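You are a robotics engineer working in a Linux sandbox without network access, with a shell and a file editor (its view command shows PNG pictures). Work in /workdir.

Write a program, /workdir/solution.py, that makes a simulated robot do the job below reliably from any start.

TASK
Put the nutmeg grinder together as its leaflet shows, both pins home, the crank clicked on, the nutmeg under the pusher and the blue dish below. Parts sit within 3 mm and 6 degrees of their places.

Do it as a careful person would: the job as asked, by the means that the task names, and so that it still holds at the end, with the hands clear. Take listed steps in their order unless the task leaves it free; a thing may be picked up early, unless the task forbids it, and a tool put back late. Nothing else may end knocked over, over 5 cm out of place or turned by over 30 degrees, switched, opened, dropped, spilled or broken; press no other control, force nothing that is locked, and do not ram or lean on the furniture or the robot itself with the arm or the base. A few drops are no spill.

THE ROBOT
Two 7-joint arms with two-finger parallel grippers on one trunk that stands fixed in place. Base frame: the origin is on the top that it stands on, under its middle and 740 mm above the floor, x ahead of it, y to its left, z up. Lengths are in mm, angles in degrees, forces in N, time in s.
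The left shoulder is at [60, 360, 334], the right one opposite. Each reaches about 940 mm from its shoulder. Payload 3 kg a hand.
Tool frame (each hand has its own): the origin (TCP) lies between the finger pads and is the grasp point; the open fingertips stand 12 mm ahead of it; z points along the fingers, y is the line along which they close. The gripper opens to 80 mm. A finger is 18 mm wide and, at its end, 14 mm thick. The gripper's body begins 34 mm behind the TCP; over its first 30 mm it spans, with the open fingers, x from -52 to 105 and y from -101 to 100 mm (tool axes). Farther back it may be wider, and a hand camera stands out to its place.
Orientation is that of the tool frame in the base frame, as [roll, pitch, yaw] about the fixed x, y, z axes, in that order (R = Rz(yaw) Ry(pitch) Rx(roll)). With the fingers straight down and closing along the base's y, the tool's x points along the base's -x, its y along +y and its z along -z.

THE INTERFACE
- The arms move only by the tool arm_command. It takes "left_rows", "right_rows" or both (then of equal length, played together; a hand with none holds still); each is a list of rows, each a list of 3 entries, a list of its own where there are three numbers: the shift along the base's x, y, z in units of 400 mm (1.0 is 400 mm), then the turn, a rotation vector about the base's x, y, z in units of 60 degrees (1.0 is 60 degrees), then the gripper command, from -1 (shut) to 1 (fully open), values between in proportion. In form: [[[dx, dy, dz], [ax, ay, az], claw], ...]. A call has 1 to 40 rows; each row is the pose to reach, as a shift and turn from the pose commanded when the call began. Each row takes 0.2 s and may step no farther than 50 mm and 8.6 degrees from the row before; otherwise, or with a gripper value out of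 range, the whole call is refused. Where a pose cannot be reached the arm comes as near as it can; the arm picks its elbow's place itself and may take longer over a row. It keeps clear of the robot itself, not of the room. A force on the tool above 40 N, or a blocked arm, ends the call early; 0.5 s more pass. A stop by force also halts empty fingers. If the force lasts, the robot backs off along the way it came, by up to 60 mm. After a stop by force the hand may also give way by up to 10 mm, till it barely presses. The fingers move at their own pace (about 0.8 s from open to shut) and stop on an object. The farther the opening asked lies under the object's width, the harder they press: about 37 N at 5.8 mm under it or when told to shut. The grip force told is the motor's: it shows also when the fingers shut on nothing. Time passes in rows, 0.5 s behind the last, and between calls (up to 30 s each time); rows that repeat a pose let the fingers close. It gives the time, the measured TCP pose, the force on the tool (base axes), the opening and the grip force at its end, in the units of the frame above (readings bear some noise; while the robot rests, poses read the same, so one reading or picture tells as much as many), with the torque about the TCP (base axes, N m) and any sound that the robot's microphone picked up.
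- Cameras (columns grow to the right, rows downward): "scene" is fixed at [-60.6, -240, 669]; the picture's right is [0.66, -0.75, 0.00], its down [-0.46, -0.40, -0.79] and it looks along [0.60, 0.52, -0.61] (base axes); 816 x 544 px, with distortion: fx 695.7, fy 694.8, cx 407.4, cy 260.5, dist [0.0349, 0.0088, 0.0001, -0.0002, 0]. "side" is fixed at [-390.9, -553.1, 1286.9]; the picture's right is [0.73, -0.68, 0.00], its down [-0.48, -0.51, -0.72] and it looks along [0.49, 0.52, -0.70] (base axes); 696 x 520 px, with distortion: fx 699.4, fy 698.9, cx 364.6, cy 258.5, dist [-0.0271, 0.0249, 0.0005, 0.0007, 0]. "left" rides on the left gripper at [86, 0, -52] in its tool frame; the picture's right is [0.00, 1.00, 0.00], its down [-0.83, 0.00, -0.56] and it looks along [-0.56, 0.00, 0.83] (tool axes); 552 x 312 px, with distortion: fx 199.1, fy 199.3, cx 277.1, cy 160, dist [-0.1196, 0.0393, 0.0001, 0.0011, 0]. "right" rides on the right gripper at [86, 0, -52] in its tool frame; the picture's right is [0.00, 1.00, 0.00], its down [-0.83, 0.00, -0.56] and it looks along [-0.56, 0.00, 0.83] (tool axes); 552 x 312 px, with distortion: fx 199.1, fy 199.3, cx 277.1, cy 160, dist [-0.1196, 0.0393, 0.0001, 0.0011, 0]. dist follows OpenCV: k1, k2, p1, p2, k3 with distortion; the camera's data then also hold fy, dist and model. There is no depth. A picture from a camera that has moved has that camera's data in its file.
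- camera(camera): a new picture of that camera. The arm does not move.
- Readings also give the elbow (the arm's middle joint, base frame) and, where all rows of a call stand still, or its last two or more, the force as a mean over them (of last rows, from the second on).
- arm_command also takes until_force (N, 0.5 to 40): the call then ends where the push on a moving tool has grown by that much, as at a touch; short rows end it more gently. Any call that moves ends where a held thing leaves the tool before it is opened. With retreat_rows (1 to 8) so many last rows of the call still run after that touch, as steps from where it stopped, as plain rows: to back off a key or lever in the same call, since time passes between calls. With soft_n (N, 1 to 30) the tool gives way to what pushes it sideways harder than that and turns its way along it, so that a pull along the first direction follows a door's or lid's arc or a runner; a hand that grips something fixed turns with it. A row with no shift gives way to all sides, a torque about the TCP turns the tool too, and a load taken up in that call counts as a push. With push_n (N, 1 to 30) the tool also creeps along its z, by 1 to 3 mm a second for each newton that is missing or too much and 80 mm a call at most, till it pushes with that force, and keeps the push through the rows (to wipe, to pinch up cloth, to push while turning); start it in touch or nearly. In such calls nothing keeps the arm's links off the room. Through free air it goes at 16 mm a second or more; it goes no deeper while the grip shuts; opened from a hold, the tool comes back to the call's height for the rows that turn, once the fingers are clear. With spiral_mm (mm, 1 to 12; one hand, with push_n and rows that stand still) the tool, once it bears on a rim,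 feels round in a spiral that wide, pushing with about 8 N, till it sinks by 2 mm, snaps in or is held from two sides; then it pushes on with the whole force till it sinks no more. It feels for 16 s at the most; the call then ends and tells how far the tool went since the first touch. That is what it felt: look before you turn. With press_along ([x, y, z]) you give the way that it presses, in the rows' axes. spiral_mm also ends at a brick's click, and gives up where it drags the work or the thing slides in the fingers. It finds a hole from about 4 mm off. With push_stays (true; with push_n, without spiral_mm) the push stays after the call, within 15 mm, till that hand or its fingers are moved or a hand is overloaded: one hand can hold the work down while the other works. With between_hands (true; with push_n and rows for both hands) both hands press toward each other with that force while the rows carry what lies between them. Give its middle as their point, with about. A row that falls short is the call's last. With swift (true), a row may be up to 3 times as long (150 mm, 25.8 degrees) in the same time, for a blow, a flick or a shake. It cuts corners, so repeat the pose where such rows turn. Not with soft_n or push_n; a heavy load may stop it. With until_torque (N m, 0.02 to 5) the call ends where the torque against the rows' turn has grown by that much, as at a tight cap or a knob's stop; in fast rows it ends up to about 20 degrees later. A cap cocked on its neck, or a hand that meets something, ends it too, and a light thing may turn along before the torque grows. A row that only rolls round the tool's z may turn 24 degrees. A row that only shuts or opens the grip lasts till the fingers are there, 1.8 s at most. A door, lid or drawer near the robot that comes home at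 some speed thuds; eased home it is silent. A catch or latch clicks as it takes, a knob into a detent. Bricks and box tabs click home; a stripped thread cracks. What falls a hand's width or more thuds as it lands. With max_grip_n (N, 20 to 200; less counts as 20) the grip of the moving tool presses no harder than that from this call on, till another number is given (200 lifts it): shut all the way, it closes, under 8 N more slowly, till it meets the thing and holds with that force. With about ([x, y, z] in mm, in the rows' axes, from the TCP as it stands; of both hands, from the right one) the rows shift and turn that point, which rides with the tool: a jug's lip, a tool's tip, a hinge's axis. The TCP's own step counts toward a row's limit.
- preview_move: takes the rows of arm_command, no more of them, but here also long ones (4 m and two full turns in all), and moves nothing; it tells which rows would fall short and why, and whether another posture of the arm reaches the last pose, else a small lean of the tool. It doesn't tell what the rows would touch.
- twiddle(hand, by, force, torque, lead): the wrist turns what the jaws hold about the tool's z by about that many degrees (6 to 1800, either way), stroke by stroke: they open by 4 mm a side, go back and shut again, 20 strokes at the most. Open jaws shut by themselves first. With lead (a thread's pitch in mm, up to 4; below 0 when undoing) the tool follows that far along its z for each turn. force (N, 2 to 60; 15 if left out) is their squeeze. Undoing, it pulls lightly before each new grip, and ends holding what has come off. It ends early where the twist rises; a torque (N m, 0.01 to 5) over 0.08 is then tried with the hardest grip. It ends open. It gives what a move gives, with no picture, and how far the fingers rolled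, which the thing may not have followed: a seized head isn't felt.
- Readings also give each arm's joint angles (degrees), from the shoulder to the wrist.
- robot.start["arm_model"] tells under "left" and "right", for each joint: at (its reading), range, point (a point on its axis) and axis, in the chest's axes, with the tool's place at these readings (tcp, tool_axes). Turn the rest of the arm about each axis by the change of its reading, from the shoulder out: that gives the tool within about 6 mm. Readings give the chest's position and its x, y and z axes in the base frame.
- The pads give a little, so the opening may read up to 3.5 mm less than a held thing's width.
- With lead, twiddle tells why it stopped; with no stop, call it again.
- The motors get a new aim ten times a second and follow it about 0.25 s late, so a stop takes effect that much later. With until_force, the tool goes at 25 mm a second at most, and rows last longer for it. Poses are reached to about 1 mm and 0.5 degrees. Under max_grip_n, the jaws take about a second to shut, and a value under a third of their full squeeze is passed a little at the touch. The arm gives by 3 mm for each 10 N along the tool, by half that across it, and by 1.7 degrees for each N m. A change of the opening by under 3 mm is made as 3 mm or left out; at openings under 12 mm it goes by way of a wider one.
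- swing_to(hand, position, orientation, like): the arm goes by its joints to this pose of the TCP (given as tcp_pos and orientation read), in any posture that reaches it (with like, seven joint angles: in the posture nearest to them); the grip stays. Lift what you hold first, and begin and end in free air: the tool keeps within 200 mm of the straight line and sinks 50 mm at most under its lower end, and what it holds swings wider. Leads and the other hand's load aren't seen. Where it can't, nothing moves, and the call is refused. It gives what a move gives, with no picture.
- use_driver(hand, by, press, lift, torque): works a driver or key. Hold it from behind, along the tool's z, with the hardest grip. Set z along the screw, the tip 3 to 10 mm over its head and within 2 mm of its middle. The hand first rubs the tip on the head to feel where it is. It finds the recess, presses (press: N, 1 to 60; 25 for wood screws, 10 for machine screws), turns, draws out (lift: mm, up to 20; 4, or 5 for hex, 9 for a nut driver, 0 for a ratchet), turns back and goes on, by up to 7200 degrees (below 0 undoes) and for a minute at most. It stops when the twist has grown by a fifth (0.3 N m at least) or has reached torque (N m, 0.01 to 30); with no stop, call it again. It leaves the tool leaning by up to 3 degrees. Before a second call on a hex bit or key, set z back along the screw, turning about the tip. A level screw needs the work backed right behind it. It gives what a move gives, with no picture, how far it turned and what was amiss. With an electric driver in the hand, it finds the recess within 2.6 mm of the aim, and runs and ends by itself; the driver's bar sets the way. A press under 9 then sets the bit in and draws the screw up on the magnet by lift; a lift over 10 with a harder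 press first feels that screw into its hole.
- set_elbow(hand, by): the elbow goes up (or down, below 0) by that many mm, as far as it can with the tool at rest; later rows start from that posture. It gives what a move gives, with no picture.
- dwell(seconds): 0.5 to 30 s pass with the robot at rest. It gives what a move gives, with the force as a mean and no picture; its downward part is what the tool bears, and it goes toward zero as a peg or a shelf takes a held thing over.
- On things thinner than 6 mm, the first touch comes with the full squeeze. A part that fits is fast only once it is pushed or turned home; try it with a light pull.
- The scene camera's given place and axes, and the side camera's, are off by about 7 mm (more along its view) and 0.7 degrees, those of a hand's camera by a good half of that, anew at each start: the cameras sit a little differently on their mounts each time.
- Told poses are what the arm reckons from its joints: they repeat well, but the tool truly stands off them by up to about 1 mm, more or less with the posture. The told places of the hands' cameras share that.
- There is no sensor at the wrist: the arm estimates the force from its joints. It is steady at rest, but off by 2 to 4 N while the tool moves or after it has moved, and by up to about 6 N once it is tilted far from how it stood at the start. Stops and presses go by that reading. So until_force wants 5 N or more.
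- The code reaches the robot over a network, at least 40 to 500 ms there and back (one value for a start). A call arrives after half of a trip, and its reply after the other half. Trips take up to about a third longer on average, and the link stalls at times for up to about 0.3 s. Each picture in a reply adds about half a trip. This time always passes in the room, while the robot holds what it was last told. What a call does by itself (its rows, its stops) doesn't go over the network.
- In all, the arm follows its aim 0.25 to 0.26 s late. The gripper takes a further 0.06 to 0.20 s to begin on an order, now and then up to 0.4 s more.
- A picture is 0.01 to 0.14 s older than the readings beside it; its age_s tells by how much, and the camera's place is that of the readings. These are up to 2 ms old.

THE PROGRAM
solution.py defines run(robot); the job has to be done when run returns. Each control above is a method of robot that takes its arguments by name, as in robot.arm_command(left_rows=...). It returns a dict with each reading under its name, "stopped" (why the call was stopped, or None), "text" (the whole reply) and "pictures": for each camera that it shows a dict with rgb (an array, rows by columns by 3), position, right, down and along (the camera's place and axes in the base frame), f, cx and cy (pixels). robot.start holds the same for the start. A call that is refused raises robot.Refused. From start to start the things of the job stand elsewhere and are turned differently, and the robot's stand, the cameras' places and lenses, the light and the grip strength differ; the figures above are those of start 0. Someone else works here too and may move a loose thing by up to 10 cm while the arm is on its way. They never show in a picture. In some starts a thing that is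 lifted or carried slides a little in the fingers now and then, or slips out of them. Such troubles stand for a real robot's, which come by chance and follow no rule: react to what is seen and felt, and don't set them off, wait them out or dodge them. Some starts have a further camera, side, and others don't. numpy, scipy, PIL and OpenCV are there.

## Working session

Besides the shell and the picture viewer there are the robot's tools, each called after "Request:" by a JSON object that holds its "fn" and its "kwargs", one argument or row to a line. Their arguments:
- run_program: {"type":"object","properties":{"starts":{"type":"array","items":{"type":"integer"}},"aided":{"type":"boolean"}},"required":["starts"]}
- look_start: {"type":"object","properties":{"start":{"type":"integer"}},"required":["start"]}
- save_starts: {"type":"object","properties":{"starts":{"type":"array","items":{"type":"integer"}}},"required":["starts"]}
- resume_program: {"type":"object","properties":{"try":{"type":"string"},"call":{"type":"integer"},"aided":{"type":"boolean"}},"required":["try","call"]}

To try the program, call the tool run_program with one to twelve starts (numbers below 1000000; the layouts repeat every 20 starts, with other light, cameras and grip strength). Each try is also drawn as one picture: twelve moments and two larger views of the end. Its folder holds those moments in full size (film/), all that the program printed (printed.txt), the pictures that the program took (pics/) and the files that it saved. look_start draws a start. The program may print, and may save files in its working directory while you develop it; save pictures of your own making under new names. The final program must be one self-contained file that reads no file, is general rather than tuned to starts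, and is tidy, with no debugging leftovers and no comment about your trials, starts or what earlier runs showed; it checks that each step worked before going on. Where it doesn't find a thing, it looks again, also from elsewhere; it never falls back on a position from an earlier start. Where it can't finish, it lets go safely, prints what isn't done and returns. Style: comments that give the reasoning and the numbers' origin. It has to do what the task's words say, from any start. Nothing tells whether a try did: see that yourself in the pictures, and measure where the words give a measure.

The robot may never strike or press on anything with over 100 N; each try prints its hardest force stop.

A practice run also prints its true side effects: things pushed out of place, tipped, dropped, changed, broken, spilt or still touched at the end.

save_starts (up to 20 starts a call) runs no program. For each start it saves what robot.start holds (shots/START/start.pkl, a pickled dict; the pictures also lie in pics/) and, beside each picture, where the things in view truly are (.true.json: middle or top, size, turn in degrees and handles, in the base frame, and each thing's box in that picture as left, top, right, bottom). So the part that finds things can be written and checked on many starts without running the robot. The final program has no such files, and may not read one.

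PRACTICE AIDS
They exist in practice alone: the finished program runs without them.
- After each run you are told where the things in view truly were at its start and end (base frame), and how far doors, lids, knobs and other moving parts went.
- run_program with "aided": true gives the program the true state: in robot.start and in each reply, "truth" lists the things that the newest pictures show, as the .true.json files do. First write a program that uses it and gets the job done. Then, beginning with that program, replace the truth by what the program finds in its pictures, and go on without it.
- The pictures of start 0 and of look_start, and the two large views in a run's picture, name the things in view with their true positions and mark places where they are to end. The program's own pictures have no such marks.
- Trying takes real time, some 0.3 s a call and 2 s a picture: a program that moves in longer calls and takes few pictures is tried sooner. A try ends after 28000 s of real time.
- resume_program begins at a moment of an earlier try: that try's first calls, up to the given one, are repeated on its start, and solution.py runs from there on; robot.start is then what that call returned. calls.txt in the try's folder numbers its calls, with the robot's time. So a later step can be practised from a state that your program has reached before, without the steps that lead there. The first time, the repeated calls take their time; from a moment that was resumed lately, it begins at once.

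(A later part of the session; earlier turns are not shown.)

Request:
{"fn": "run_program", "kwargs": {
  "starts": [65,66,67,68,69,70,71,72,73,74,75,76]
}}

```text
start 65: the program ran to its end; ended at 881 s after 603 calls; force stops 0; side effects: none; picture: runs/068_start65/film.png
truly, at the start (base frame, mm): iron grinder base middle [465.0, 355.0, 20.0], turned 2.0 degrees; square column middle [209.0, 343.0, 40.0], turned 177.0 degrees; lock pin middle [382.0, 156.0, 19.0], turned -2.0 degrees; grinder housing middle [313.0, 404.0, 47.0], turned -64.0 degrees; lock pin middle [432.0, 155.0, 19.0], turned -2.0 degrees; grating drum middle [507.0, 167.0, 39.0], turned -161.0 degrees; feed chute middle [325.0, 322.0, 21.0], turned 75.0 degrees; round nutmeg middle [532.0, 270.0, 11.0], turned 108.0 degrees; wooden pusher middle [588.0, 416.0, 30.0], turned -3.0 degrees; blue catch dish middle [625.0, 311.0, 12.0], turned -129.0 degrees; red grinder crank middle [246.0, 227.0, 14.0], turned -91.0 degrees; grinder leaflet middle [398.0, 576.0, 133.0], turned 2.0 degrees; drum rest middle [447.0, 169.0, 11.0], turned -2.0 degrees
truly, at the end (base frame, mm): iron grinder base middle [465.0, 355.0, 20.0], turned 2.0 degrees; square column middle [431.0, 353.0, 56.0], turned 2.0 degrees; lock pin middle [431.0, 344.0, 29.0], turned 2.0 degrees; grinder housing middle [429.0, 352.0, 119.0], turned 2.0 degrees; lock pin middle [431.0, 343.0, 83.0], turned 1.0 degrees; grating drum middle [429.0, 353.0, 124.0], turned 92.0 degrees; feed chute middle [431.0, 353.0, 175.0], turned -88.0 degrees; round nutmeg middle [431.0, 357.0, 157.0], turned 80.0 degrees; wooden pusher middle [431.0, 352.0, 197.0], turned 2.0 degrees; blue catch dish middle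 [498.0, 355.0, 23.0], turned -96.0 degrees; red grinder crank middle [377.0, 351.0, 96.0], turned -75.0 degrees

start 66: the program ran to its end; ended at 980 s after 643 calls; force stops 1, the hardest at 40 N; side effects: none; picture: runs/068_start66/film.png
truly, at the start (base frame, mm): iron grinder base middle [380.0, 332.0, 20.0], turned 173.0 degrees; square column middle [199.0, 280.0, 40.0], turned -41.0 degrees; lock pin middle [432.0, 162.0, 19.0], turned -3.0 degrees; grinder housing middle [234.0, 376.0, 47.0], turned 165.0 degrees; lock pin middle [482.0, 159.0, 19.0], turned -3.0 degrees; grating drum middle [558.0, 170.0, 39.0], turned -162.0 degrees; feed chute middle [400.0, 428.0, 21.0], turned 2.0 degrees; round nutmeg middle [215.0, 134.0, 11.0], turned -159.0 degrees; wooden pusher middle [546.0, 439.0, 30.0], turned 162.0 degrees; blue catch dish middle [577.0, 363.0, 12.0], turned -173.0 degrees; red grinder crank middle [323.0, 151.0, 14.0], turned -101.0 degrees; drum rest middle [498.0, 173.0, 11.0], turned -3.0 degrees; grinder leaflet middle [468.0, 574.0, 133.0], turned -2.0 degrees
truly, at the end (base frame, mm): iron grinder base middle [420.0, 330.0, 20.0], turned -1.0 degrees; square column middle [386.0, 331.0, 56.0], turned -1.0 degrees; lock pin middle [386.0, 321.0, 29.0], turned -1.0 degrees; grinder housing middle [385.0, 331.0, 119.0], turned -1.0 degrees; lock pin middle [387.0, 322.0, 83.0], turned 0.0 degrees; grating drum middle [385.0, 331.0, 124.0], turned 89.0 degrees; feed chute middle [387.0, 331.0, 175.0], turned -2.0 degrees; round nutmeg middle [387.0, 335.0, 157.0], turned -162.0 degrees; wooden pusher middle [387.0, 331.0, 197.0], turned 88.0 degrees; blue catch dish middle [453.0, 329.0, 23.0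], turned -143.0 degrees; red grinder crank middle [333.0, 331.0, 97.0], turned 80.0 degrees

start 67: the program ran to its end; ended at 1132 s after 614 calls; force stops 1, the hardest at 40 N; side effects: none; picture: runs/068_start67/film.png
truly, at the start (base frame, mm): iron grinder base middle [425.0, 376.0, 20.0], turned -10.0 degrees; square column middle [271.0, 382.0, 40.0], turned 24.0 degrees; lock pin middle [385.0, 147.0, 19.0], turned -1.0 degrees; grinder housing middle [219.0, 306.0, 47.0], turned -47.0 degrees; lock pin middle [435.0, 146.0, 19.0], turned -1.0 degrees; grating drum middle [510.0, 159.0, 39.0], turned -161.0 degrees; feed chute middle [405.0, 264.0, 21.0], turned 175.0 degrees; round nutmeg middle [330.0, 278.0, 11.0], turned -146.0 degrees; wooden pusher middle [545.0, 280.0, 30.0], turned -38.0 degrees; blue catch dish middle [656.0, 344.0, 12.0], turned 180.0 degrees; red grinder crank middle [243.0, 161.0, 14.0], turned -86.0 degrees; grinder leaflet middle [433.0, 570.0, 133.0], turned 0.0 degrees; drum rest middle [450.0, 160.0, 11.0], turned -1.0 degrees
truly, at the end (base frame, mm): iron grinder base middle [425.0, 376.0, 20.0], turned -10.0 degrees; square column middle [392.0, 381.0, 56.0], turned -10.0 degrees; lock pin middle [390.0, 372.0, 29.0], turned -11.0 degrees; grinder housing middle [389.0, 382.0, 119.0], turned -10.0 degrees; lock pin middle [390.0, 373.0, 83.0], turned -10.0 degrees; grating drum middle [389.0, 382.0, 124.0], turned 59.0 degrees; feed chute middle [496.0, 247.0, 21.0], turned 175.0 degrees; round nutmeg middle [330.0, 278.0, 11.0], turned -146.0 degrees; wooden pusher middle [545.0, 280.0, 30.0], turned -38.0 degrees; blue catch dish middle [656.0, 344.0, 12.0], turned 180.0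 degrees; red grinder crank middle [362.0, 461.0, 15.0], turned 20.0 degrees
making room: the chute is not where it was set down
crank: the crank slipped out of the fingers
crank: the hands have no room for it
crank: the hands have no room for it
crank: the hands have no room for it
crank: the hands have no room for it
crank: the hands have no room for it
crank: the hands have no room for it
crank: the hands have no room for it
crank: the hands have no room for it
crank: the hands have no room for it
crank: the hands have no room for it
crank: the hands have no room for it
Not finished: crank failed 12 times. Still to be put in: crank, chute, nutmeg, pusher, dish.

start 68: the program ran to its end; ended at 2148 s after 1434 calls; force stops 0; side effects: none; picture: runs/068_start68/film.png
truly, at the start (base frame, mm): iron grinder base middle [445.0, 473.0, 20.0], turned -7.0 degrees; square column middle [187.0, 469.0, 40.0], turned -9.0 degrees; lock pin middle [431.0, 242.0, 19.0], turned 1.0 degrees; grinder housing middle [282.0, 468.0, 47.0], turned 119.0 degrees; lock pin middle [481.0, 243.0, 19.0], turned 1.0 degrees; grating drum middle [556.0, 258.0, 39.0], turned -159.0 degrees; feed chute middle [578.0, 431.0, 21.0], turned -79.0 degrees; round nutmeg middle [339.0, 247.0, 11.0], turned 112.0 degrees; wooden pusher middle [600.0, 515.0, 30.0], turned -53.0 degrees; blue catch dish middle [705.0, 342.0, 12.0], turned -61.0 degrees; red grinder crank middle [231.0, 331.0, 14.0], turned -57.0 degrees; drum rest middle [496.0, 257.0, 11.0], turned 1.0 degrees; grinder leaflet middle [426.0, 673.0, 133.0], turned -3.0 degrees
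truly, at the end (base frame, mm): iron grinder base middle [445.0, 478.0, 20.0], turned -11.0 degrees; square column middle [412.0, 485.0, 56.0], turned -101.0 degrees; lock pin middle [430.0, 242.0, 19.0], turned 1.0 degrees; grinder housing middle [623.0, 347.0, 47.0], turned 90.0 degrees; lock pin middle [481.0, 245.0, 19.0], turned 4.0 degrees; grating drum middle [557.0, 258.0, 39.0], turned -89.0 degrees; feed chute middle [578.0, 431.0, 21.0], turned -79.0 degrees; round nutmeg middle [339.0, 247.0, 11.0], turned 112.0 degrees; wooden pusher middle [600.0, 515.0, 30.0], turned -53.0 degrees; blue catch dish middle [705.0, 345.0, 12.0], turned -65.0 degrees; red grinder crank middle [337.0, 340.0, 14.0], turned 0.0 degrees
making room: the housing slipped out of the fingers
pin1: the pin1 does not go in
pin1: the pin1 does not go in
pin1: the pin1 does not go in
pin1: the pin1 does not go in
pin1: the pin1 has slid in the fingers
pin1: the pin1 does not go in
pin1: the pin1 does not go in
pin1: the pin1 does not go in
pin1: the pin1 does not go in
pin1: the pin1 does not go in
pin1: the pin1 does not go in
pin1: the pin1 does not go in
Not finished: pin1 failed 12 times. Still to be put in: pin1, housing, pin2, drum, crank, chute, nutmeg, pusher, dish.

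start 69: the program ran to its end; ended at 867 s after 630 calls; force stops 0; side effects: none; picture: runs/068_start69/film.png
truly, at the start (base frame, mm): iron grinder base middle [433.0, 300.0, 20.0], turned -170.0 degrees; square column middle [279.0, 239.0, 40.0], turned 159.0 degrees; lock pin middle [389.0, 113.0, 19.0], turned -3.0 degrees; grinder housing middle [191.0, 270.0, 47.0], turned -152.0 degrees; lock pin middle [439.0, 110.0, 19.0], turned -3.0 degrees; grating drum middle [514.0, 119.0, 39.0], turned -163.0 degrees; feed chute middle [642.0, 295.0, 21.0], turned 62.0 degrees; round nutmeg middle [666.0, 127.0, 11.0], turned 178.0 degrees; wooden pusher middle [566.0, 296.0, 30.0], turned -175.0 degrees; blue catch dish middle [672.0, 387.0, 12.0], turned -100.0 degrees; red grinder crank middle [241.0, 89.0, 14.0], turned -86.0 degrees; grinder leaflet middle [399.0, 512.0, 133.0], turned 5.0 degrees; drum rest middle [455.0, 123.0, 11.0], turned -3.0 degrees
truly, at the end (base frame, mm): iron grinder base middle [431.0, 302.0, 20.0], turned 5.0 degrees; square column middle [398.0, 299.0, 56.0], turned -175.0 degrees; lock pin middle [398.0, 290.0, 83.0], turned 6.0 degrees; grinder housing middle [395.0, 299.0, 119.0], turned 5.0 degrees; lock pin middle [398.0, 290.0, 29.0], turned 3.0 degrees; grating drum middle [395.0, 299.0, 124.0], turned 95.0 degrees; feed chute middle [398.0, 299.0, 175.0], turned 95.0 degrees; round nutmeg middle [398.0, 303.0, 157.0], turned -177.0 degrees; wooden pusher middle [397.0, 299.0, 197.0], turned 5.0 degrees; blue catch dish middle [464.0, 305.0, 23.0], turned -65.0 degrees; red grinder crank middle [344.0, 294.0, 96.0], turned 84.0 degrees

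start 70: the program ran to its end; ended at 1087 s after 656 calls; force stops 0; side effects: none; picture: runs/068_start70/film.png
truly, at the start (base frame, mm): iron grinder base middle [445.0, 387.0, 20.0], turned -10.0 degrees; square column middle [312.0, 348.0, 40.0], turned -148.0 degrees; lock pin middle [412.0, 190.0, 19.0], turned 5.0 degrees; grinder housing middle [165.0, 239.0, 47.0], turned 161.0 degrees; lock pin middle [462.0, 195.0, 19.0], turned 5.0 degrees; grating drum middle [535.0, 216.0, 39.0], turned -155.0 degrees; feed chute middle [661.0, 178.0, 21.0], turned 41.0 degrees; round nutmeg middle [612.0, 416.0, 11.0], turned 113.0 degrees; wooden pusher middle [600.0, 321.0, 30.0], turned 149.0 degrees; blue catch dish middle [699.0, 388.0, 12.0], turned -42.0 degrees; red grinder crank middle [294.0, 205.0, 14.0], turned -73.0 degrees; grinder leaflet middle [438.0, 566.0, 133.0], turned 0.0 degrees; drum rest middle [475.0, 211.0, 11.0], turned 5.0 degrees
truly, at the end (base frame, mm): iron grinder base middle [445.0, 387.0, 20.0], turned -10.0 degrees; square column middle [412.0, 393.0, 56.0], turned 170.0 degrees; lock pin middle [411.0, 384.0, 83.0], turned -10.0 degrees; grinder housing middle [410.0, 393.0, 119.0], turned -10.0 degrees; lock pin middle [410.0, 384.0, 29.0], turned -10.0 degrees; grating drum middle [410.0, 393.0, 124.0], turned 80.0 degrees; feed chute middle [413.0, 393.0, 175.0], turned 170.0 degrees; round nutmeg middle [414.0, 397.0, 157.0], turned -76.0 degrees; wooden pusher middle [413.0, 392.0, 197.0], turned 80.0 degrees; blue catch dish middle [478.0, 381.0, 23.0], turned -143.0 degrees; red grinder crank middle [359.0, 402.0, 96.0], turned 42.0 degrees

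start 71: the program ran to its end; ended at 999 s after 633 calls; force stops 0; side effects: none; picture: runs/068_start71/film.png
truly, at the start (base frame, mm): iron grinder base middle [369.0, 245.0, 20.0], turned -25.0 degrees; square column middle [190.0, 165.0, 40.0], turned 31.0 degrees; lock pin middle [418.0, 67.0, 19.0], turned 0.0 degrees; grinder housing middle [216.0, 292.0, 47.0], turned 39.0 degrees; lock pin middle [468.0, 67.0, 19.0], turned 0.0 degrees; grating drum middle [543.0, 82.0, 39.0], turned -160.0 degrees; feed chute middle [583.0, 311.0, 21.0], turned 24.0 degrees; round nutmeg middle [668.0, 122.0, 11.0], turned -106.0 degrees; wooden pusher middle [583.0, 235.0, 30.0], turned 119.0 degrees; blue catch dish middle [656.0, 56.0, 12.0], turned -177.0 degrees; red grinder crank middle [260.0, 83.0, 14.0], turned -82.0 degrees; grinder leaflet middle [460.0, 464.0, 133.0], turned 2.0 degrees; drum rest middle [483.0, 82.0, 11.0], turned 0.0 degrees
truly, at the end (base frame, mm): iron grinder base middle [369.0, 245.0, 20.0], turned -25.0 degrees; square column middle [338.0, 259.0, 56.0], turned 155.0 degrees; lock pin middle [334.0, 250.0, 83.0], turned -23.0 degrees; grinder housing middle [336.0, 259.0, 119.0], turned -24.0 degrees; lock pin middle [335.0, 250.0, 29.0], turned -24.0 degrees; grating drum middle [336.0, 259.0, 124.0], turned 67.0 degrees; feed chute middle [339.0, 258.0, 175.0], turned -114.0 degrees; round nutmeg middle [341.0, 261.0, 157.0], turned -131.0 degrees; wooden pusher middle [339.0, 257.0, 197.0], turned 66.0 degrees; blue catch dish middle [399.0, 232.0, 23.0], turned -140.0 degrees; red grinder crank middle [289.0, 280.0, 97.0], turned -65.0 degrees
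pusher: the pusher has slid in the fingers

start 72: the program ran to its end; ended at 1055 s after 741 calls; force stops 0; side effects: none; picture: runs/068_start72/film.png
truly, at the start (base frame, mm): iron grinder base middle [445.0, 381.0, 20.0], turned -1.0 degrees; square column middle [573.0, 344.0, 40.0], turned 108.0 degrees; lock pin middle [418.0, 217.0, 19.0], turned 0.0 degrees; grinder housing middle [217.0, 466.0, 47.0], turned 111.0 degrees; lock pin middle [468.0, 217.0, 19.0], turned 0.0 degrees; grating drum middle [543.0, 232.0, 39.0], turned -160.0 degrees; feed chute middle [591.0, 408.0, 21.0], turned 160.0 degrees; round nutmeg middle [579.0, 146.0, 11.0], turned 105.0 degrees; wooden pusher middle [680.0, 349.0, 30.0], turned 17.0 degrees; blue catch dish middle [673.0, 196.0, 12.0], turned 54.0 degrees; red grinder crank middle [267.0, 264.0, 14.0], turned -125.0 degrees; grinder leaflet middle [410.0, 627.0, 133.0], turned -1.0 degrees; drum rest middle [483.0, 232.0, 11.0], turned 0.0 degrees
truly, at the end (base frame, mm): iron grinder base middle [445.0, 381.0, 20.0], turned -1.0 degrees; square column middle [412.0, 381.0, 56.0], turned -1.0 degrees; lock pin middle [411.0, 372.0, 29.0], turned -2.0 degrees; grinder housing middle [410.0, 381.0, 119.0], turned -2.0 degrees; lock pin middle [412.0, 372.0, 83.0], turned -2.0 degrees; grating drum middle [410.0, 381.0, 124.0], turned 89.0 degrees; feed chute middle [413.0, 381.0, 175.0], turned 89.0 degrees; round nutmeg middle [413.0, 385.0, 157.0], turned 106.0 degrees; wooden pusher middle [413.0, 380.0, 197.0], turned -1.0 degrees; blue catch dish middle [479.0, 380.0, 23.0], turned -122.0 degrees; red grinder crank middle [359.0, 382.0, 97.0], turned -45.0 degrees
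housing: the housing has slid in the fingers
housing: the housing has slid in the fingers
dish: not where it was: dish

start 73: the program ran to its end; ended at 1202 s after 773 calls; force stops 0; side effects: none; picture: runs/068_start73/film.png
truly, at the start (base frame, mm): iron grinder base middle [368.0, 352.0, 20.0], turned -175.0 degrees; square column middle [213.0, 293.0, 40.0], turned -115.0 degrees; lock pin middle [455.0, 176.0, 19.0], turned 0.0 degrees; grinder housing middle [220.0, 414.0, 47.0], turned -70.0 degrees; lock pin middle [505.0, 176.0, 19.0], turned 0.0 degrees; grating drum middle [579.0, 191.0, 39.0], turned -159.0 degrees; feed chute middle [515.0, 426.0, 21.0], turned -99.0 degrees; round nutmeg middle [295.0, 242.0, 11.0], turned -39.0 degrees; wooden pusher middle [575.0, 328.0, 30.0], turned 77.0 degrees; blue catch dish middle [629.0, 414.0, 12.0], turned 113.0 degrees; red grinder crank middle [226.0, 173.0, 14.0], turned -96.0 degrees; grinder leaflet middle [441.0, 576.0, 133.0], turned 2.0 degrees; drum rest middle [519.0, 191.0, 11.0], turned 0.0 degrees
truly, at the end (base frame, mm): iron grinder base middle [387.0, 351.0, 20.0], turned 2.0 degrees; square column middle [353.0, 350.0, 56.0], turned -179.0 degrees; lock pin middle [353.0, 340.0, 83.0], turned 0.0 degrees; grinder housing middle [350.0, 349.0, 119.0], turned 1.0 degrees; lock pin middle [353.0, 341.0, 29.0], turned 1.0 degrees; grating drum middle [350.0, 349.0, 124.0], turned 91.0 degrees; feed chute middle [352.0, 349.0, 175.0], turned 0.0 degrees; round nutmeg middle [355.0, 345.0, 157.0], turned -39.0 degrees; wooden pusher middle [351.0, 350.0, 197.0], turned 1.0 degrees; blue catch dish middle [420.0, 351.0, 23.0], turned 144.0 degrees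; red grinder crank middle [299.0, 349.0, 96.0], turned 41.0 degrees
crank: the crank has slid in the fingers

start 74: the program ran to its end; ended at 970 s after 613 calls; force stops 0; side effects: none; picture: runs/068_start74/film.png
truly, at the start (base frame, mm): iron grinder base middle [474.0, 355.0, 20.0], turned -151.0 degrees; square column middle [274.0, 372.0, 40.0], turned 135.0 degrees; lock pin middle [392.0, 155.0, 19.0], turned 5.0 degrees; grinder housing middle [253.0, 284.0, 47.0], turned 18.0 degrees; lock pin middle [442.0, 159.0, 19.0], turned 5.0 degrees; grating drum middle [515.0, 179.0, 39.0], turned -155.0 degrees; feed chute middle [662.0, 282.0, 21.0], turned 63.0 degrees; round nutmeg middle [306.0, 436.0, 11.0], turned -65.0 degrees; wooden pusher middle [645.0, 421.0, 30.0], turned 22.0 degrees; blue catch dish middle [665.0, 135.0, 12.0], turned -90.0 degrees; red grinder crank middle [214.0, 155.0, 14.0], turned -65.0 degrees; grinder leaflet middle [457.0, 581.0, 133.0], turned -1.0 degrees; drum rest middle [456.0, 175.0, 11.0], turned 5.0 degrees
truly, at the end (base frame, mm): iron grinder base middle [452.0, 356.0, 20.0], turned -1.0 degrees; square column middle [418.0, 356.0, 56.0], turned -1.0 degrees; lock pin middle [419.0, 347.0, 29.0], turned 0.0 degrees; grinder housing middle [417.0, 355.0, 119.0], turned -1.0 degrees; lock pin middle [419.0, 346.0, 83.0], turned 0.0 degrees; grating drum middle [417.0, 356.0, 124.0], turned 89.0 degrees; feed chute middle [420.0, 355.0, 175.0], turned -1.0 degrees; round nutmeg middle [419.0, 351.0, 157.0], turned -65.0 degrees; wooden pusher middle [420.0, 356.0, 197.0], turned -1.0 degrees; blue catch dish middle [485.0, 356.0, 23.0], turned -31.0 degrees; red grinder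 crank middle [365.0, 356.0, 97.0], turned 51.0 degrees

start 75: the program ran to its end; ended at 898 s after 610 calls; force stops 1, the hardest at 40 N; side effects: none; picture: runs/068_start75/film.png
truly, at the start (base frame, mm): iron grinder base middle [445.0, 350.0, 20.0], turned 2.0 degrees; square column middle [283.0, 420.0, 40.0], turned 34.0 degrees; lock pin middle [383.0, 159.0, 19.0], turned -2.0 degrees; grinder housing middle [216.0, 315.0, 47.0], turned -163.0 degrees; lock pin middle [433.0, 157.0, 19.0], turned -2.0 degrees; grating drum middle [509.0, 170.0, 39.0], turned -161.0 degrees; feed chute middle [300.0, 278.0, 21.0], turned -89.0 degrees; round nutmeg middle [423.0, 262.0, 11.0], turned 125.0 degrees; wooden pusher middle [572.0, 286.0, 30.0], turned 68.0 degrees; blue catch dish middle [609.0, 390.0, 12.0], turned 75.0 degrees; red grinder crank middle [229.0, 221.0, 14.0], turned -97.0 degrees; grinder leaflet middle [440.0, 583.0, 133.0], turned 0.0 degrees; drum rest middle [449.0, 171.0, 11.0], turned -2.0 degrees
truly, at the end (base frame, mm): iron grinder base middle [404.0, 350.0, 20.0], turned 0.0 degrees; square column middle [370.0, 349.0, 56.0], turned 0.0 degrees; lock pin middle [370.0, 340.0, 29.0], turned 1.0 degrees; grinder housing middle [368.0, 349.0, 119.0], turned 0.0 degrees; lock pin middle [370.0, 340.0, 83.0], turned 2.0 degrees; grating drum middle [368.0, 349.0, 124.0], turned 90.0 degrees; feed chute middle [370.0, 350.0, 175.0], turned 90.0 degrees; round nutmeg middle [369.0, 353.0, 157.0], turned 65.0 degrees; wooden pusher middle [370.0, 349.0, 197.0], turned 0.0 degrees; blue catch dish middle [438.0, 349.0, 24.0], turned 76.0 degrees; red grinder crank middle [316.0, 350.0, 96.0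], turned -83.0 degrees

start 76: the program ran to its end; ended at 1160 s after 707 calls; force stops 0; side effects: none; picture: runs/068_start76/film.png
truly, at the start (base frame, mm): iron grinder base middle [393.0, 338.0, 20.0], turned 158.0 degrees; square column middle [198.0, 105.0, 40.0], turned 153.0 degrees; lock pin middle [362.0, 136.0, 19.0], turned 1.0 degrees; grinder housing middle [232.0, 323.0, 47.0], turned -10.0 degrees; lock pin middle [412.0, 136.0, 19.0], turned 1.0 degrees; grating drum middle [487.0, 152.0, 39.0], turned -159.0 degrees; feed chute middle [626.0, 443.0, 21.0], turned -45.0 degrees; round nutmeg middle [208.0, 186.0, 11.0], turned -93.0 degrees; wooden pusher middle [653.0, 284.0, 30.0], turned -4.0 degrees; blue catch dish middle [551.0, 316.0, 12.0], turned -14.0 degrees; red grinder crank middle [259.0, 175.0, 14.0], turned -90.0 degrees; grinder leaflet middle [400.0, 584.0, 133.0], turned 0.0 degrees; drum rest middle [427.0, 151.0, 11.0], turned 1.0 degrees
truly, at the end (base frame, mm): iron grinder base middle [393.0, 339.0, 20.0], turned 0.0 degrees; square column middle [359.0, 338.0, 56.0], turned 179.0 degrees; lock pin middle [359.0, 329.0, 83.0], turned -2.0 degrees; grinder housing middle [357.0, 338.0, 119.0], turned -1.0 degrees; lock pin middle [359.0, 329.0, 29.0], turned 0.0 degrees; grating drum middle [357.0, 338.0, 124.0], turned 89.0 degrees; feed chute middle [359.0, 338.0, 175.0], turned -1.0 degrees; round nutmeg middle [360.0, 342.0, 157.0], turned -94.0 degrees; wooden pusher middle [359.0, 337.0, 198.0], turned -91.0 degrees; blue catch dish middle [426.0, 338.0, 23.0], turned 16.0 degrees; red grinder crank middle [306.0, 340.0, 96.0], turned -87.0 degrees
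crank: the crank has slid in the fingers
```

```bash
cd /workdir; cat dev/d.sh; grep -n "" runs/068_start68/printed.txt | sed -n 1,140p | cut -c1-230
```

```text
#!/bin/bash
# dev/d.sh RUN_START [from-pattern] [to-pattern]: short log, or the full one between patterns
f=runs/$(printf %03d $((10#${1%_*})))_start${1#*_}/dbg.txt
if [ -z "$2" ]; then grep -v '^cal\|push \|\[look\|  grinder\|  part\|truth-mine\|^found\|  before\|  grip\|  still\|would fall\|  down\|  stands\|  click False\|   way' $f | awk '!/^  load/ && (!/^  stayed/ || /SLID/)' | sed 's/^\(take [a-z0-9]* [a-z]* [0-9.]* [0-9]*\).*/\1/; s/^\(  peck [0-9]* [A-Za-z]* [-0-9.]*\).*/\1/; s/^  click True \([0-9.]*\).*/  click \1/' | cut -c1-150 | awk '/^  /{printf " |%s",substr($0,2);next}{printf "\n%s",$0}'; echo; else sed -n "/$2/,/${3:-^cpu}/p" $f | grep -v '  push \|would fall' | cut -c1-170; fi
1:making room: the housing slipped out of the fingers
2:pin1: the pin1 does not go in
3:pin1: the pin1 does not go in
4:pin1: the pin1 does not go in
5:pin1: the pin1 does not go in
6:pin1: the pin1 has slid in the fingers
7:pin1: the pin1 does not go in
8:pin1: the pin1 does not go in
9:pin1: the pin1 does not go in
10:pin1: the pin1 does not go in
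11:pin1: the pin1 does not go in
12:pin1: the pin1 does not go in
13:pin1: the pin1 does not go in
14:Not finished: pin1 failed 12 times. Still to be put in: pin1, housing, pin2, drum, crank, chute, nutmeg, pusher, dish.
```

View /workdir/runs/068_start68/film.png

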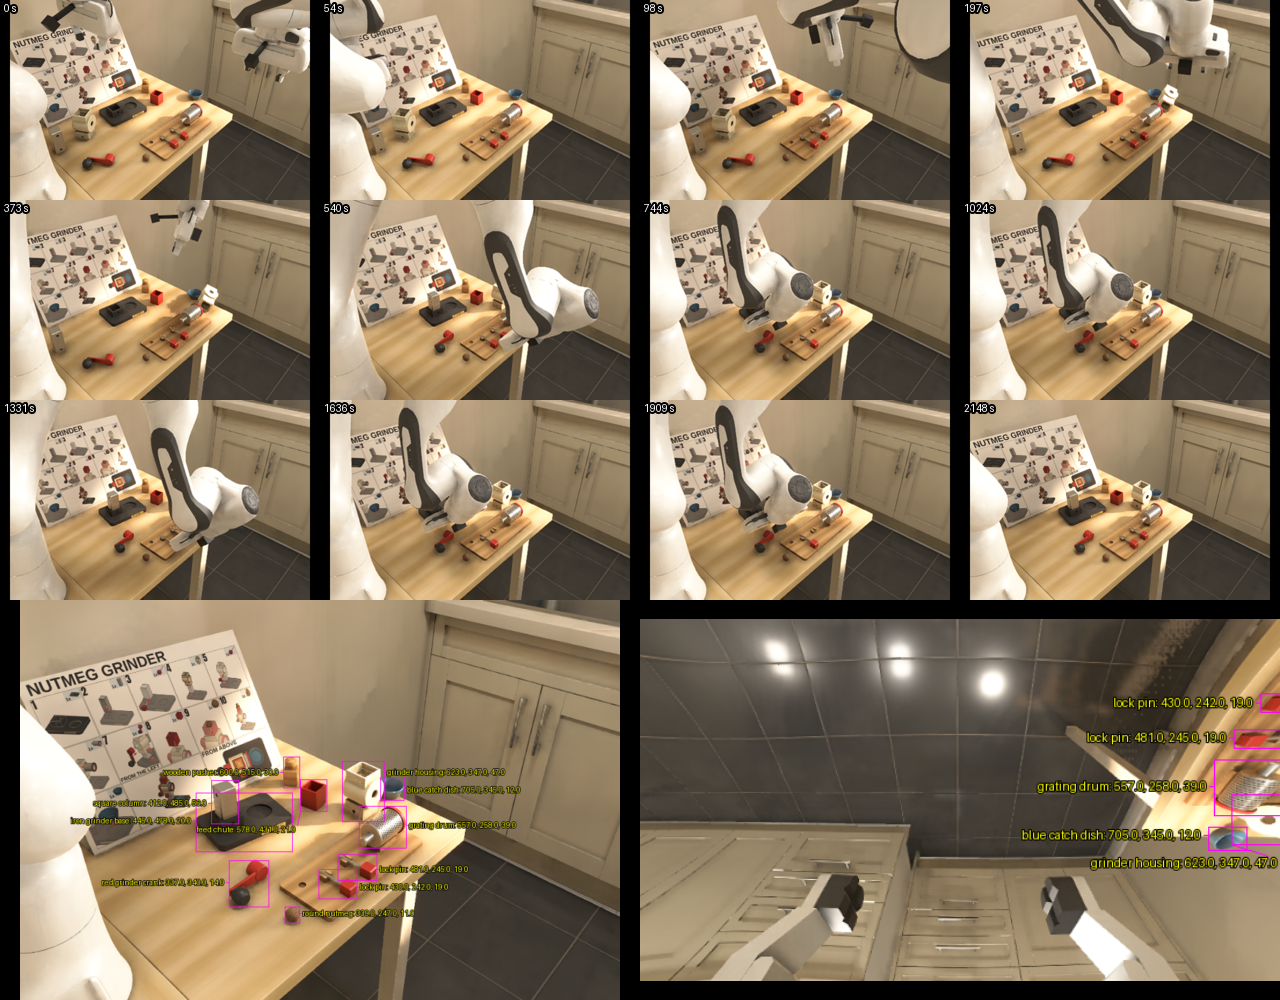

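```bash
cd /workdir; sed -n 1,150p runs/068_start68/dbg.txt | cut -c1-200
```

```text
  [look 0 call 4 t 7]
  [look 1 call 7 t 12]
  [look 2 call 10 t 16]
  [look 3 call 12 t 18]
  [look 4 call 15 t 23]
  [look 5 call 20 t 31]
cal [array([-1.72,  0.75,  0.33,  0.3 , -0.21,  0.24]), array([0., 0., 0., 0., 0., 0.])] {'base': 0.59, 'dish': 0.51, 'chute': 0.63}
cal [array([-1.68,  0.9 ,  0.12,  0.31, -0.22,  0.22]), array([0., 0., 0., 0., 0., 0.])] {'base': 0.59, 'dish': 0.5, 'chute': 0.63, 'crank': 0.59, 'housing': 0.63, 'pin1': 0.5, 'pin2': 0.51, 'drum': 0
locate column [(0.44, [187.0, 469.0, 40.0]), (0.33, [651.0, 665.0, 40.0]), (0.32, [649.0, 637.0, 40.0]), (0.23, [545.0, 544.0, 40.0])]
  [look 6 call 22 t 48]
  [look 7 call 24 t 51]
  [look 8 call 27 t 56]
  close [187. 469.  40.] 3 (0.44, [186.0, 469.0, 40.0])
refound column [186.5, 468.5, 0.0] [0.0, 0.0, 81.1]
cal [array([-1.5 ,  0.98,  0.24,  0.32, -0.24,  0.2 ]), array([0., 0., 0., 0., 0., 0.])] {'base': 0.59, 'dish': 0.5, 'chute': 0.63, 'crank': 0.59, 'housing': 0.63, 'pin1': 0.5, 'pin2': 0.51, 'drum': 0
  [look 9 call 32 t 73]
  [look 10 call 35 t 78]
cal [array([-1.93,  0.93,  0.58,  0.29, -0.19,  0.23]), array([0., 0., 0., 0., 0., 0.])] {'base': 0.6, 'dish': 0.5, 'chute': 0.63, 'crank': 0.59, 'housing': 0.59, 'pin1': 0.5, 'pin2': 0.51, 'drum': 0.
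   swing [ -5. -22.  -0. 112.   4.  50.  83.] [ 0.  0. -0. -0. -0.  0.  0.] [0.2 0.1] 90.0
  [look 11 call 44 t 101]
cal [array([-1.88,  0.95,  0.57,  0.29, -0.19,  0.23]), array([ 3.55,  1.4 ,  3.76,  0.07,  0.33, -0.34])] {'base': 0.6, 'dish': 0.51, 'chute': 0.65, 'crank': 0.6, 'housing': 0.59, 'pin1': 0.51, 'pin2
  [look 12 call 50 t 118]
cal [array([-1.81,  0.92,  0.56,  0.29, -0.2 ,  0.24]), array([ 3.82,  0.81,  3.66, -0.03,  0.22, -0.35])] {'base': 0.59, 'dish': 0.5, 'chute': 0.65, 'crank': 0.6, 'housing': 0.59, 'pin1': 0.51, 'pin2
  [look 13 call 52 t 126]
cal [array([-1.81,  0.92,  0.56,  0.29, -0.2 ,  0.24]), array([ 3.83,  0.65,  3.87, -0.07,  0.25, -0.35])] {'base': 0.6, 'dish': 0.5, 'chute': 0.66, 'crank': 0.6, 'housing': 0.59, 'pin1': 0.51, 'pin2'
found {'base': ([445.0, 473.0], -7), 'dish': ([705.0, 342.0], 0), 'chute': ([578.0, 431.0], 11), 'leaflet': ([420.0, 576.0], -3), 'crank': ([247.0, 309.0], 123), 'housing': ([281.0, 470.0], 119), 'pin
   # 56 left hand would fall short: row 7 (row 7: joint 5, 6 at its end (1 is at the shoulder); short by 11.0 mm and 49.0 degrees; another posture of the arm reaches the last pose)
take housing left 8.0 0 [281.7, 467.8, 79.0] [-180.0, -30.0, -150.6] -> [549.0, 350.0, 79.0] [180.0, -30.0, 90.0]
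  [look 14 call 59 t 167]
  before [-0.2 -0.1  0.  -0.   0.   0.1] 0.59 254
  grip 53.8 [ 1.1 -1.7 -1. ] [ -8.6   1.1 -18.  162.9   2.6  46.2   0.8]
  [look 15 call 67 t 177]
  load housing [ 0.   0.2 -0.3  0.   0.1  0. ] 0.55 265 53.8
  [look 16 call 69 t 179]
  stayed 0.97 231 
  load housing [ 0.2  0.2 -0.2  0.1  0.1  0. ] 0.55 265 53.8
   stop: arm_command stopped in row 13 (left hand): the held thing left the tool; the commanded pose is now the measured one
   # 71 heard: thud
TROUBLE making room the housing slipped out of the fingers 71
  [look 17 call 73 t 190]
  [look 18 call 75 t 194]
  [look 19 call 78 t 198]
  [look 20 call 80 t 201]
  [look 21 call 83 t 206]
  [look 22 call 86 t 212]
  still column 0.44 687
  still pusher 0.54 579
  still nutmeg 0.72 134
  still housing 0.15 773
  still pin2 0.55 642
  still drum 0.55 863
  still dish 0.48 463
  still base 0.58 2125
  still pin1 0.54 654
  still chute 0.66 765
  still crank 0.58 668
locate housing [(0.27, [705.0, 277.0, 28.0]), (0.27, [705.0, 277.0, 28.0]), (0.25, [704.0, 274.0, 26.0]), (0.22, [704.0, 273.0, 28.0])]
  [look 23 call 88 t 231]
  [look 24 call 90 t 234]
  [look 25 call 92 t 236]
  close [556. 352.  53.] 3 None
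  [look 26 call 97 t 273]
  [look 27 call 100 t 277]
  [look 28 call 103 t 281]
  close [705. 277.  28.] 3 None
  [look 29 call 106 t 315]
  [look 30 call 109 t 320]
  [look 31 call 112 t 324]
  [look 32 call 114 t 327]
  [look 33 call 117 t 332]
  [look 34 call 121 t 340]
locate housing [(0.62, [700.0, 281.0, 35.0]), (0.62, [700.0, 281.0, 35.0]), (0.62, [700.0, 281.0, 35.0]), (0.62, [700.0, 281.0, 34.0])]
  [look 35 call 125 t 377]
  [look 36 call 128 t 381]
  [look 37 call 131 t 384]
  close [700. 281.  35.] 3 (0.56, [700.0, 281.0, 34.0])
refound housing [652.0, 257.9, 28.7] [77.4, 66.3, 104.3]
take housing left 0.7 0 [729.0, 295.2, 36.3] [-156.2, 13.4, 33.8] -> [622.0, 348.0, 86.0] [180.0, -70.0, 90.0]
  [look 38 call 136 t 419]
  before [ 0.1  0.1 -0.  -0.   0.  -0.3] 0.59 281
  grip 44.9 [ 0.6 -2.3 -0.6] [   7.3   62.3    1.3   62.   -10.4   81.6 -137.2]
  [look 39 call 144 t 429]
  load housing [-0.1  0.4 -0.5 -0.4  0.1  0.1] 0.62 180 44.9
  [look 40 call 146 t 431]
  stayed 0.94 159 
  load housing [ 0.   0.3 -0.6 -0.4  0.1  0.1] 0.58 181 44.9
  down [623.2, 348.6, 0.6] [-0.4, -0.0, 90.2] [-3.2 -1.3  2.2]
  [look 41 call 156 t 451]
  stands [ 0.7  0.2 -0.  -0.   0.   0.1] 0.55
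take crank left 1.9 0 [264.2, 319.7, 20.9] [180.0, -30.0, -147.0] -> [364.6, 361.9, 20.9] [180.0, -30.0, -90.0]
  [look 42 call 161 t 465]
  before [-0.4  0.7  0.  -0.   0.  -0.2] 0.45 182
  grip 27.1 [ 0.4  0.3 -2.8] [ 17.8  11.8  -9.8 168.   42.2  31.3  -1.8]
  [look 43 call 169 t 474]
  load crank [ 0.3  0.1 -0.1 -0.1  0.2 -0.2] 0.42 162 27.1
  [look 44 call 171 t 476]
  stayed 0.81 124 
  load crank [ 0.1  0.  -0.2 -0.   0.1 -0.1] 0.42 162 27.1
  down [364.5, 342.5, 14.3] [90.3, 0.1, 179.9] [ 1.3 -0.5  0.9]
  [look 45 call 177 t 490]
  stands [-0.9 -0.   0.   0.  -0.  -0.3] 0.45
   # 179 left hand would fall short: row 7 (row 7: joint 5 at its end (1 is at the shoulder); short by 14.0 mm and 88.0 degrees; another posture of the arm reaches the last pose)
take column left 8.0 0 [186.6, 468.6, 70.0] [-180.0, -60.0, 171.6] -> [410.9, 477.4, 86.0] [-180.0, -60.0, 82.5]
  [look 46 call 182 t 497]
  before [ 0.2  0.   0.  -0.   0.  -0.7] 0.4 194
  grip 29.9 [-0.8 -1.7 -0.8] [  3.7  13.5 -19.5 161.6 -20.4  63.1  -7. ]
  [look 47 call 190 t 506]
  load column [-0.   0.2 -0.2  0.1  0.   0. ] 0.52 80 29.9
  [look 48 call 192 t 508]
  stayed 0.93 73 
  load column [-0.1  0.2 -0.4  0.1  0.   0. ] 0.6 79 29.9
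  [look 49 call 195 t 514]
  stayed 0.92 76 
  load column [-0.2  0.2 -0.6  0.1  0.1  0. ] 0.68 78 29.9
  grinder [-0.3  0.  -0.  -0.   0.   0.2] 0.75 76
  [look 50 call 198 t 518]
  stayed 1.0 73 
  load column [-0.1  0.3 -0.5  0.1  0.   0.1] 0.66 79 29.9
  grinder [-0.   0.1 -0.  -0.  -0.   0.2] 0.77 102
  [look 51 call 201 t 520]
  stayed 0.99 74 
  load column [-0.2  0.2 -0.5  0.1  0.   0.1] 0.68 78 29.9
  grinder [-0.2  0.  -0.  -0.   0.   0.1] 0.78 101
  [look 52 call 204 t 523]
  stayed 1.0 72 
  load column [-0.1  0.4 -0.6  0.1  0.1  0.1] 0.64 79 29.9
  grinder [-0.   0.  -0.  -0.  -0.   0.2] 0.77 104
  peck 0 True 0.2 [0.3 0.2] [-0.7 -1.5  3.5]
  [look 53 call 213 t 535]
  grinder [ 0.6  0.2 -0.  -0.   0.   0. ] 0.54 378
  part column [0.1 0.2 0.7 0.5 0.  0. ] 0.63 166 0.0
  seen column 0.63 [0.7 0.3 0.5] 535.3
done column [0.7 0.3 0.5] 535.3
take pin1 left 4.3 0 [481.1, 211.1, 27.0] [-180.0, -45.0, 91.2] -> [406.5, 438.2, 37.0] [-180.0, -45.0, 82.6]
  [look 54 call 217 t 539]
  before [ 0.9  0.4 -0.   0.  -0.  -0.4] 0.53 110
  grip 17.3 [-2.4 -2.7  0.6] [ 26.   32.2   5.2 126.  -47.2  60.3 -20.2]
  [look 55 call 225 t 548]
  load pin1 [ 0.   0.2  0.1 -0.3  0.   0.2] 0.49 89 17.3
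  [look 56 call 227 t 550]
  stayed 0.82 82 
  load pin1 [-0.2  0.1 -0.2 -0.1 -0.   0.1] 0.5 89 17.3
  [look 57 call 229 t 554]
  stayed 0.84 82 
  load pin1 [-0.   0.2 -0.2 -0.2  0.1  0.1] 0.49 89 17.3
  grinder [-0.2 -0.3  0.   0.   0.   0.2] 0.55 457
  [look 58 call 232 t 557]
  stayed 0.95 85 
  load pin1 [-0.   0.1 -0.  -0.2  0.   0.1] 0.51 89 17.3
  grinder [-0.1 -0.1  0.   0.   0.  -0. ] 0.53 420
```

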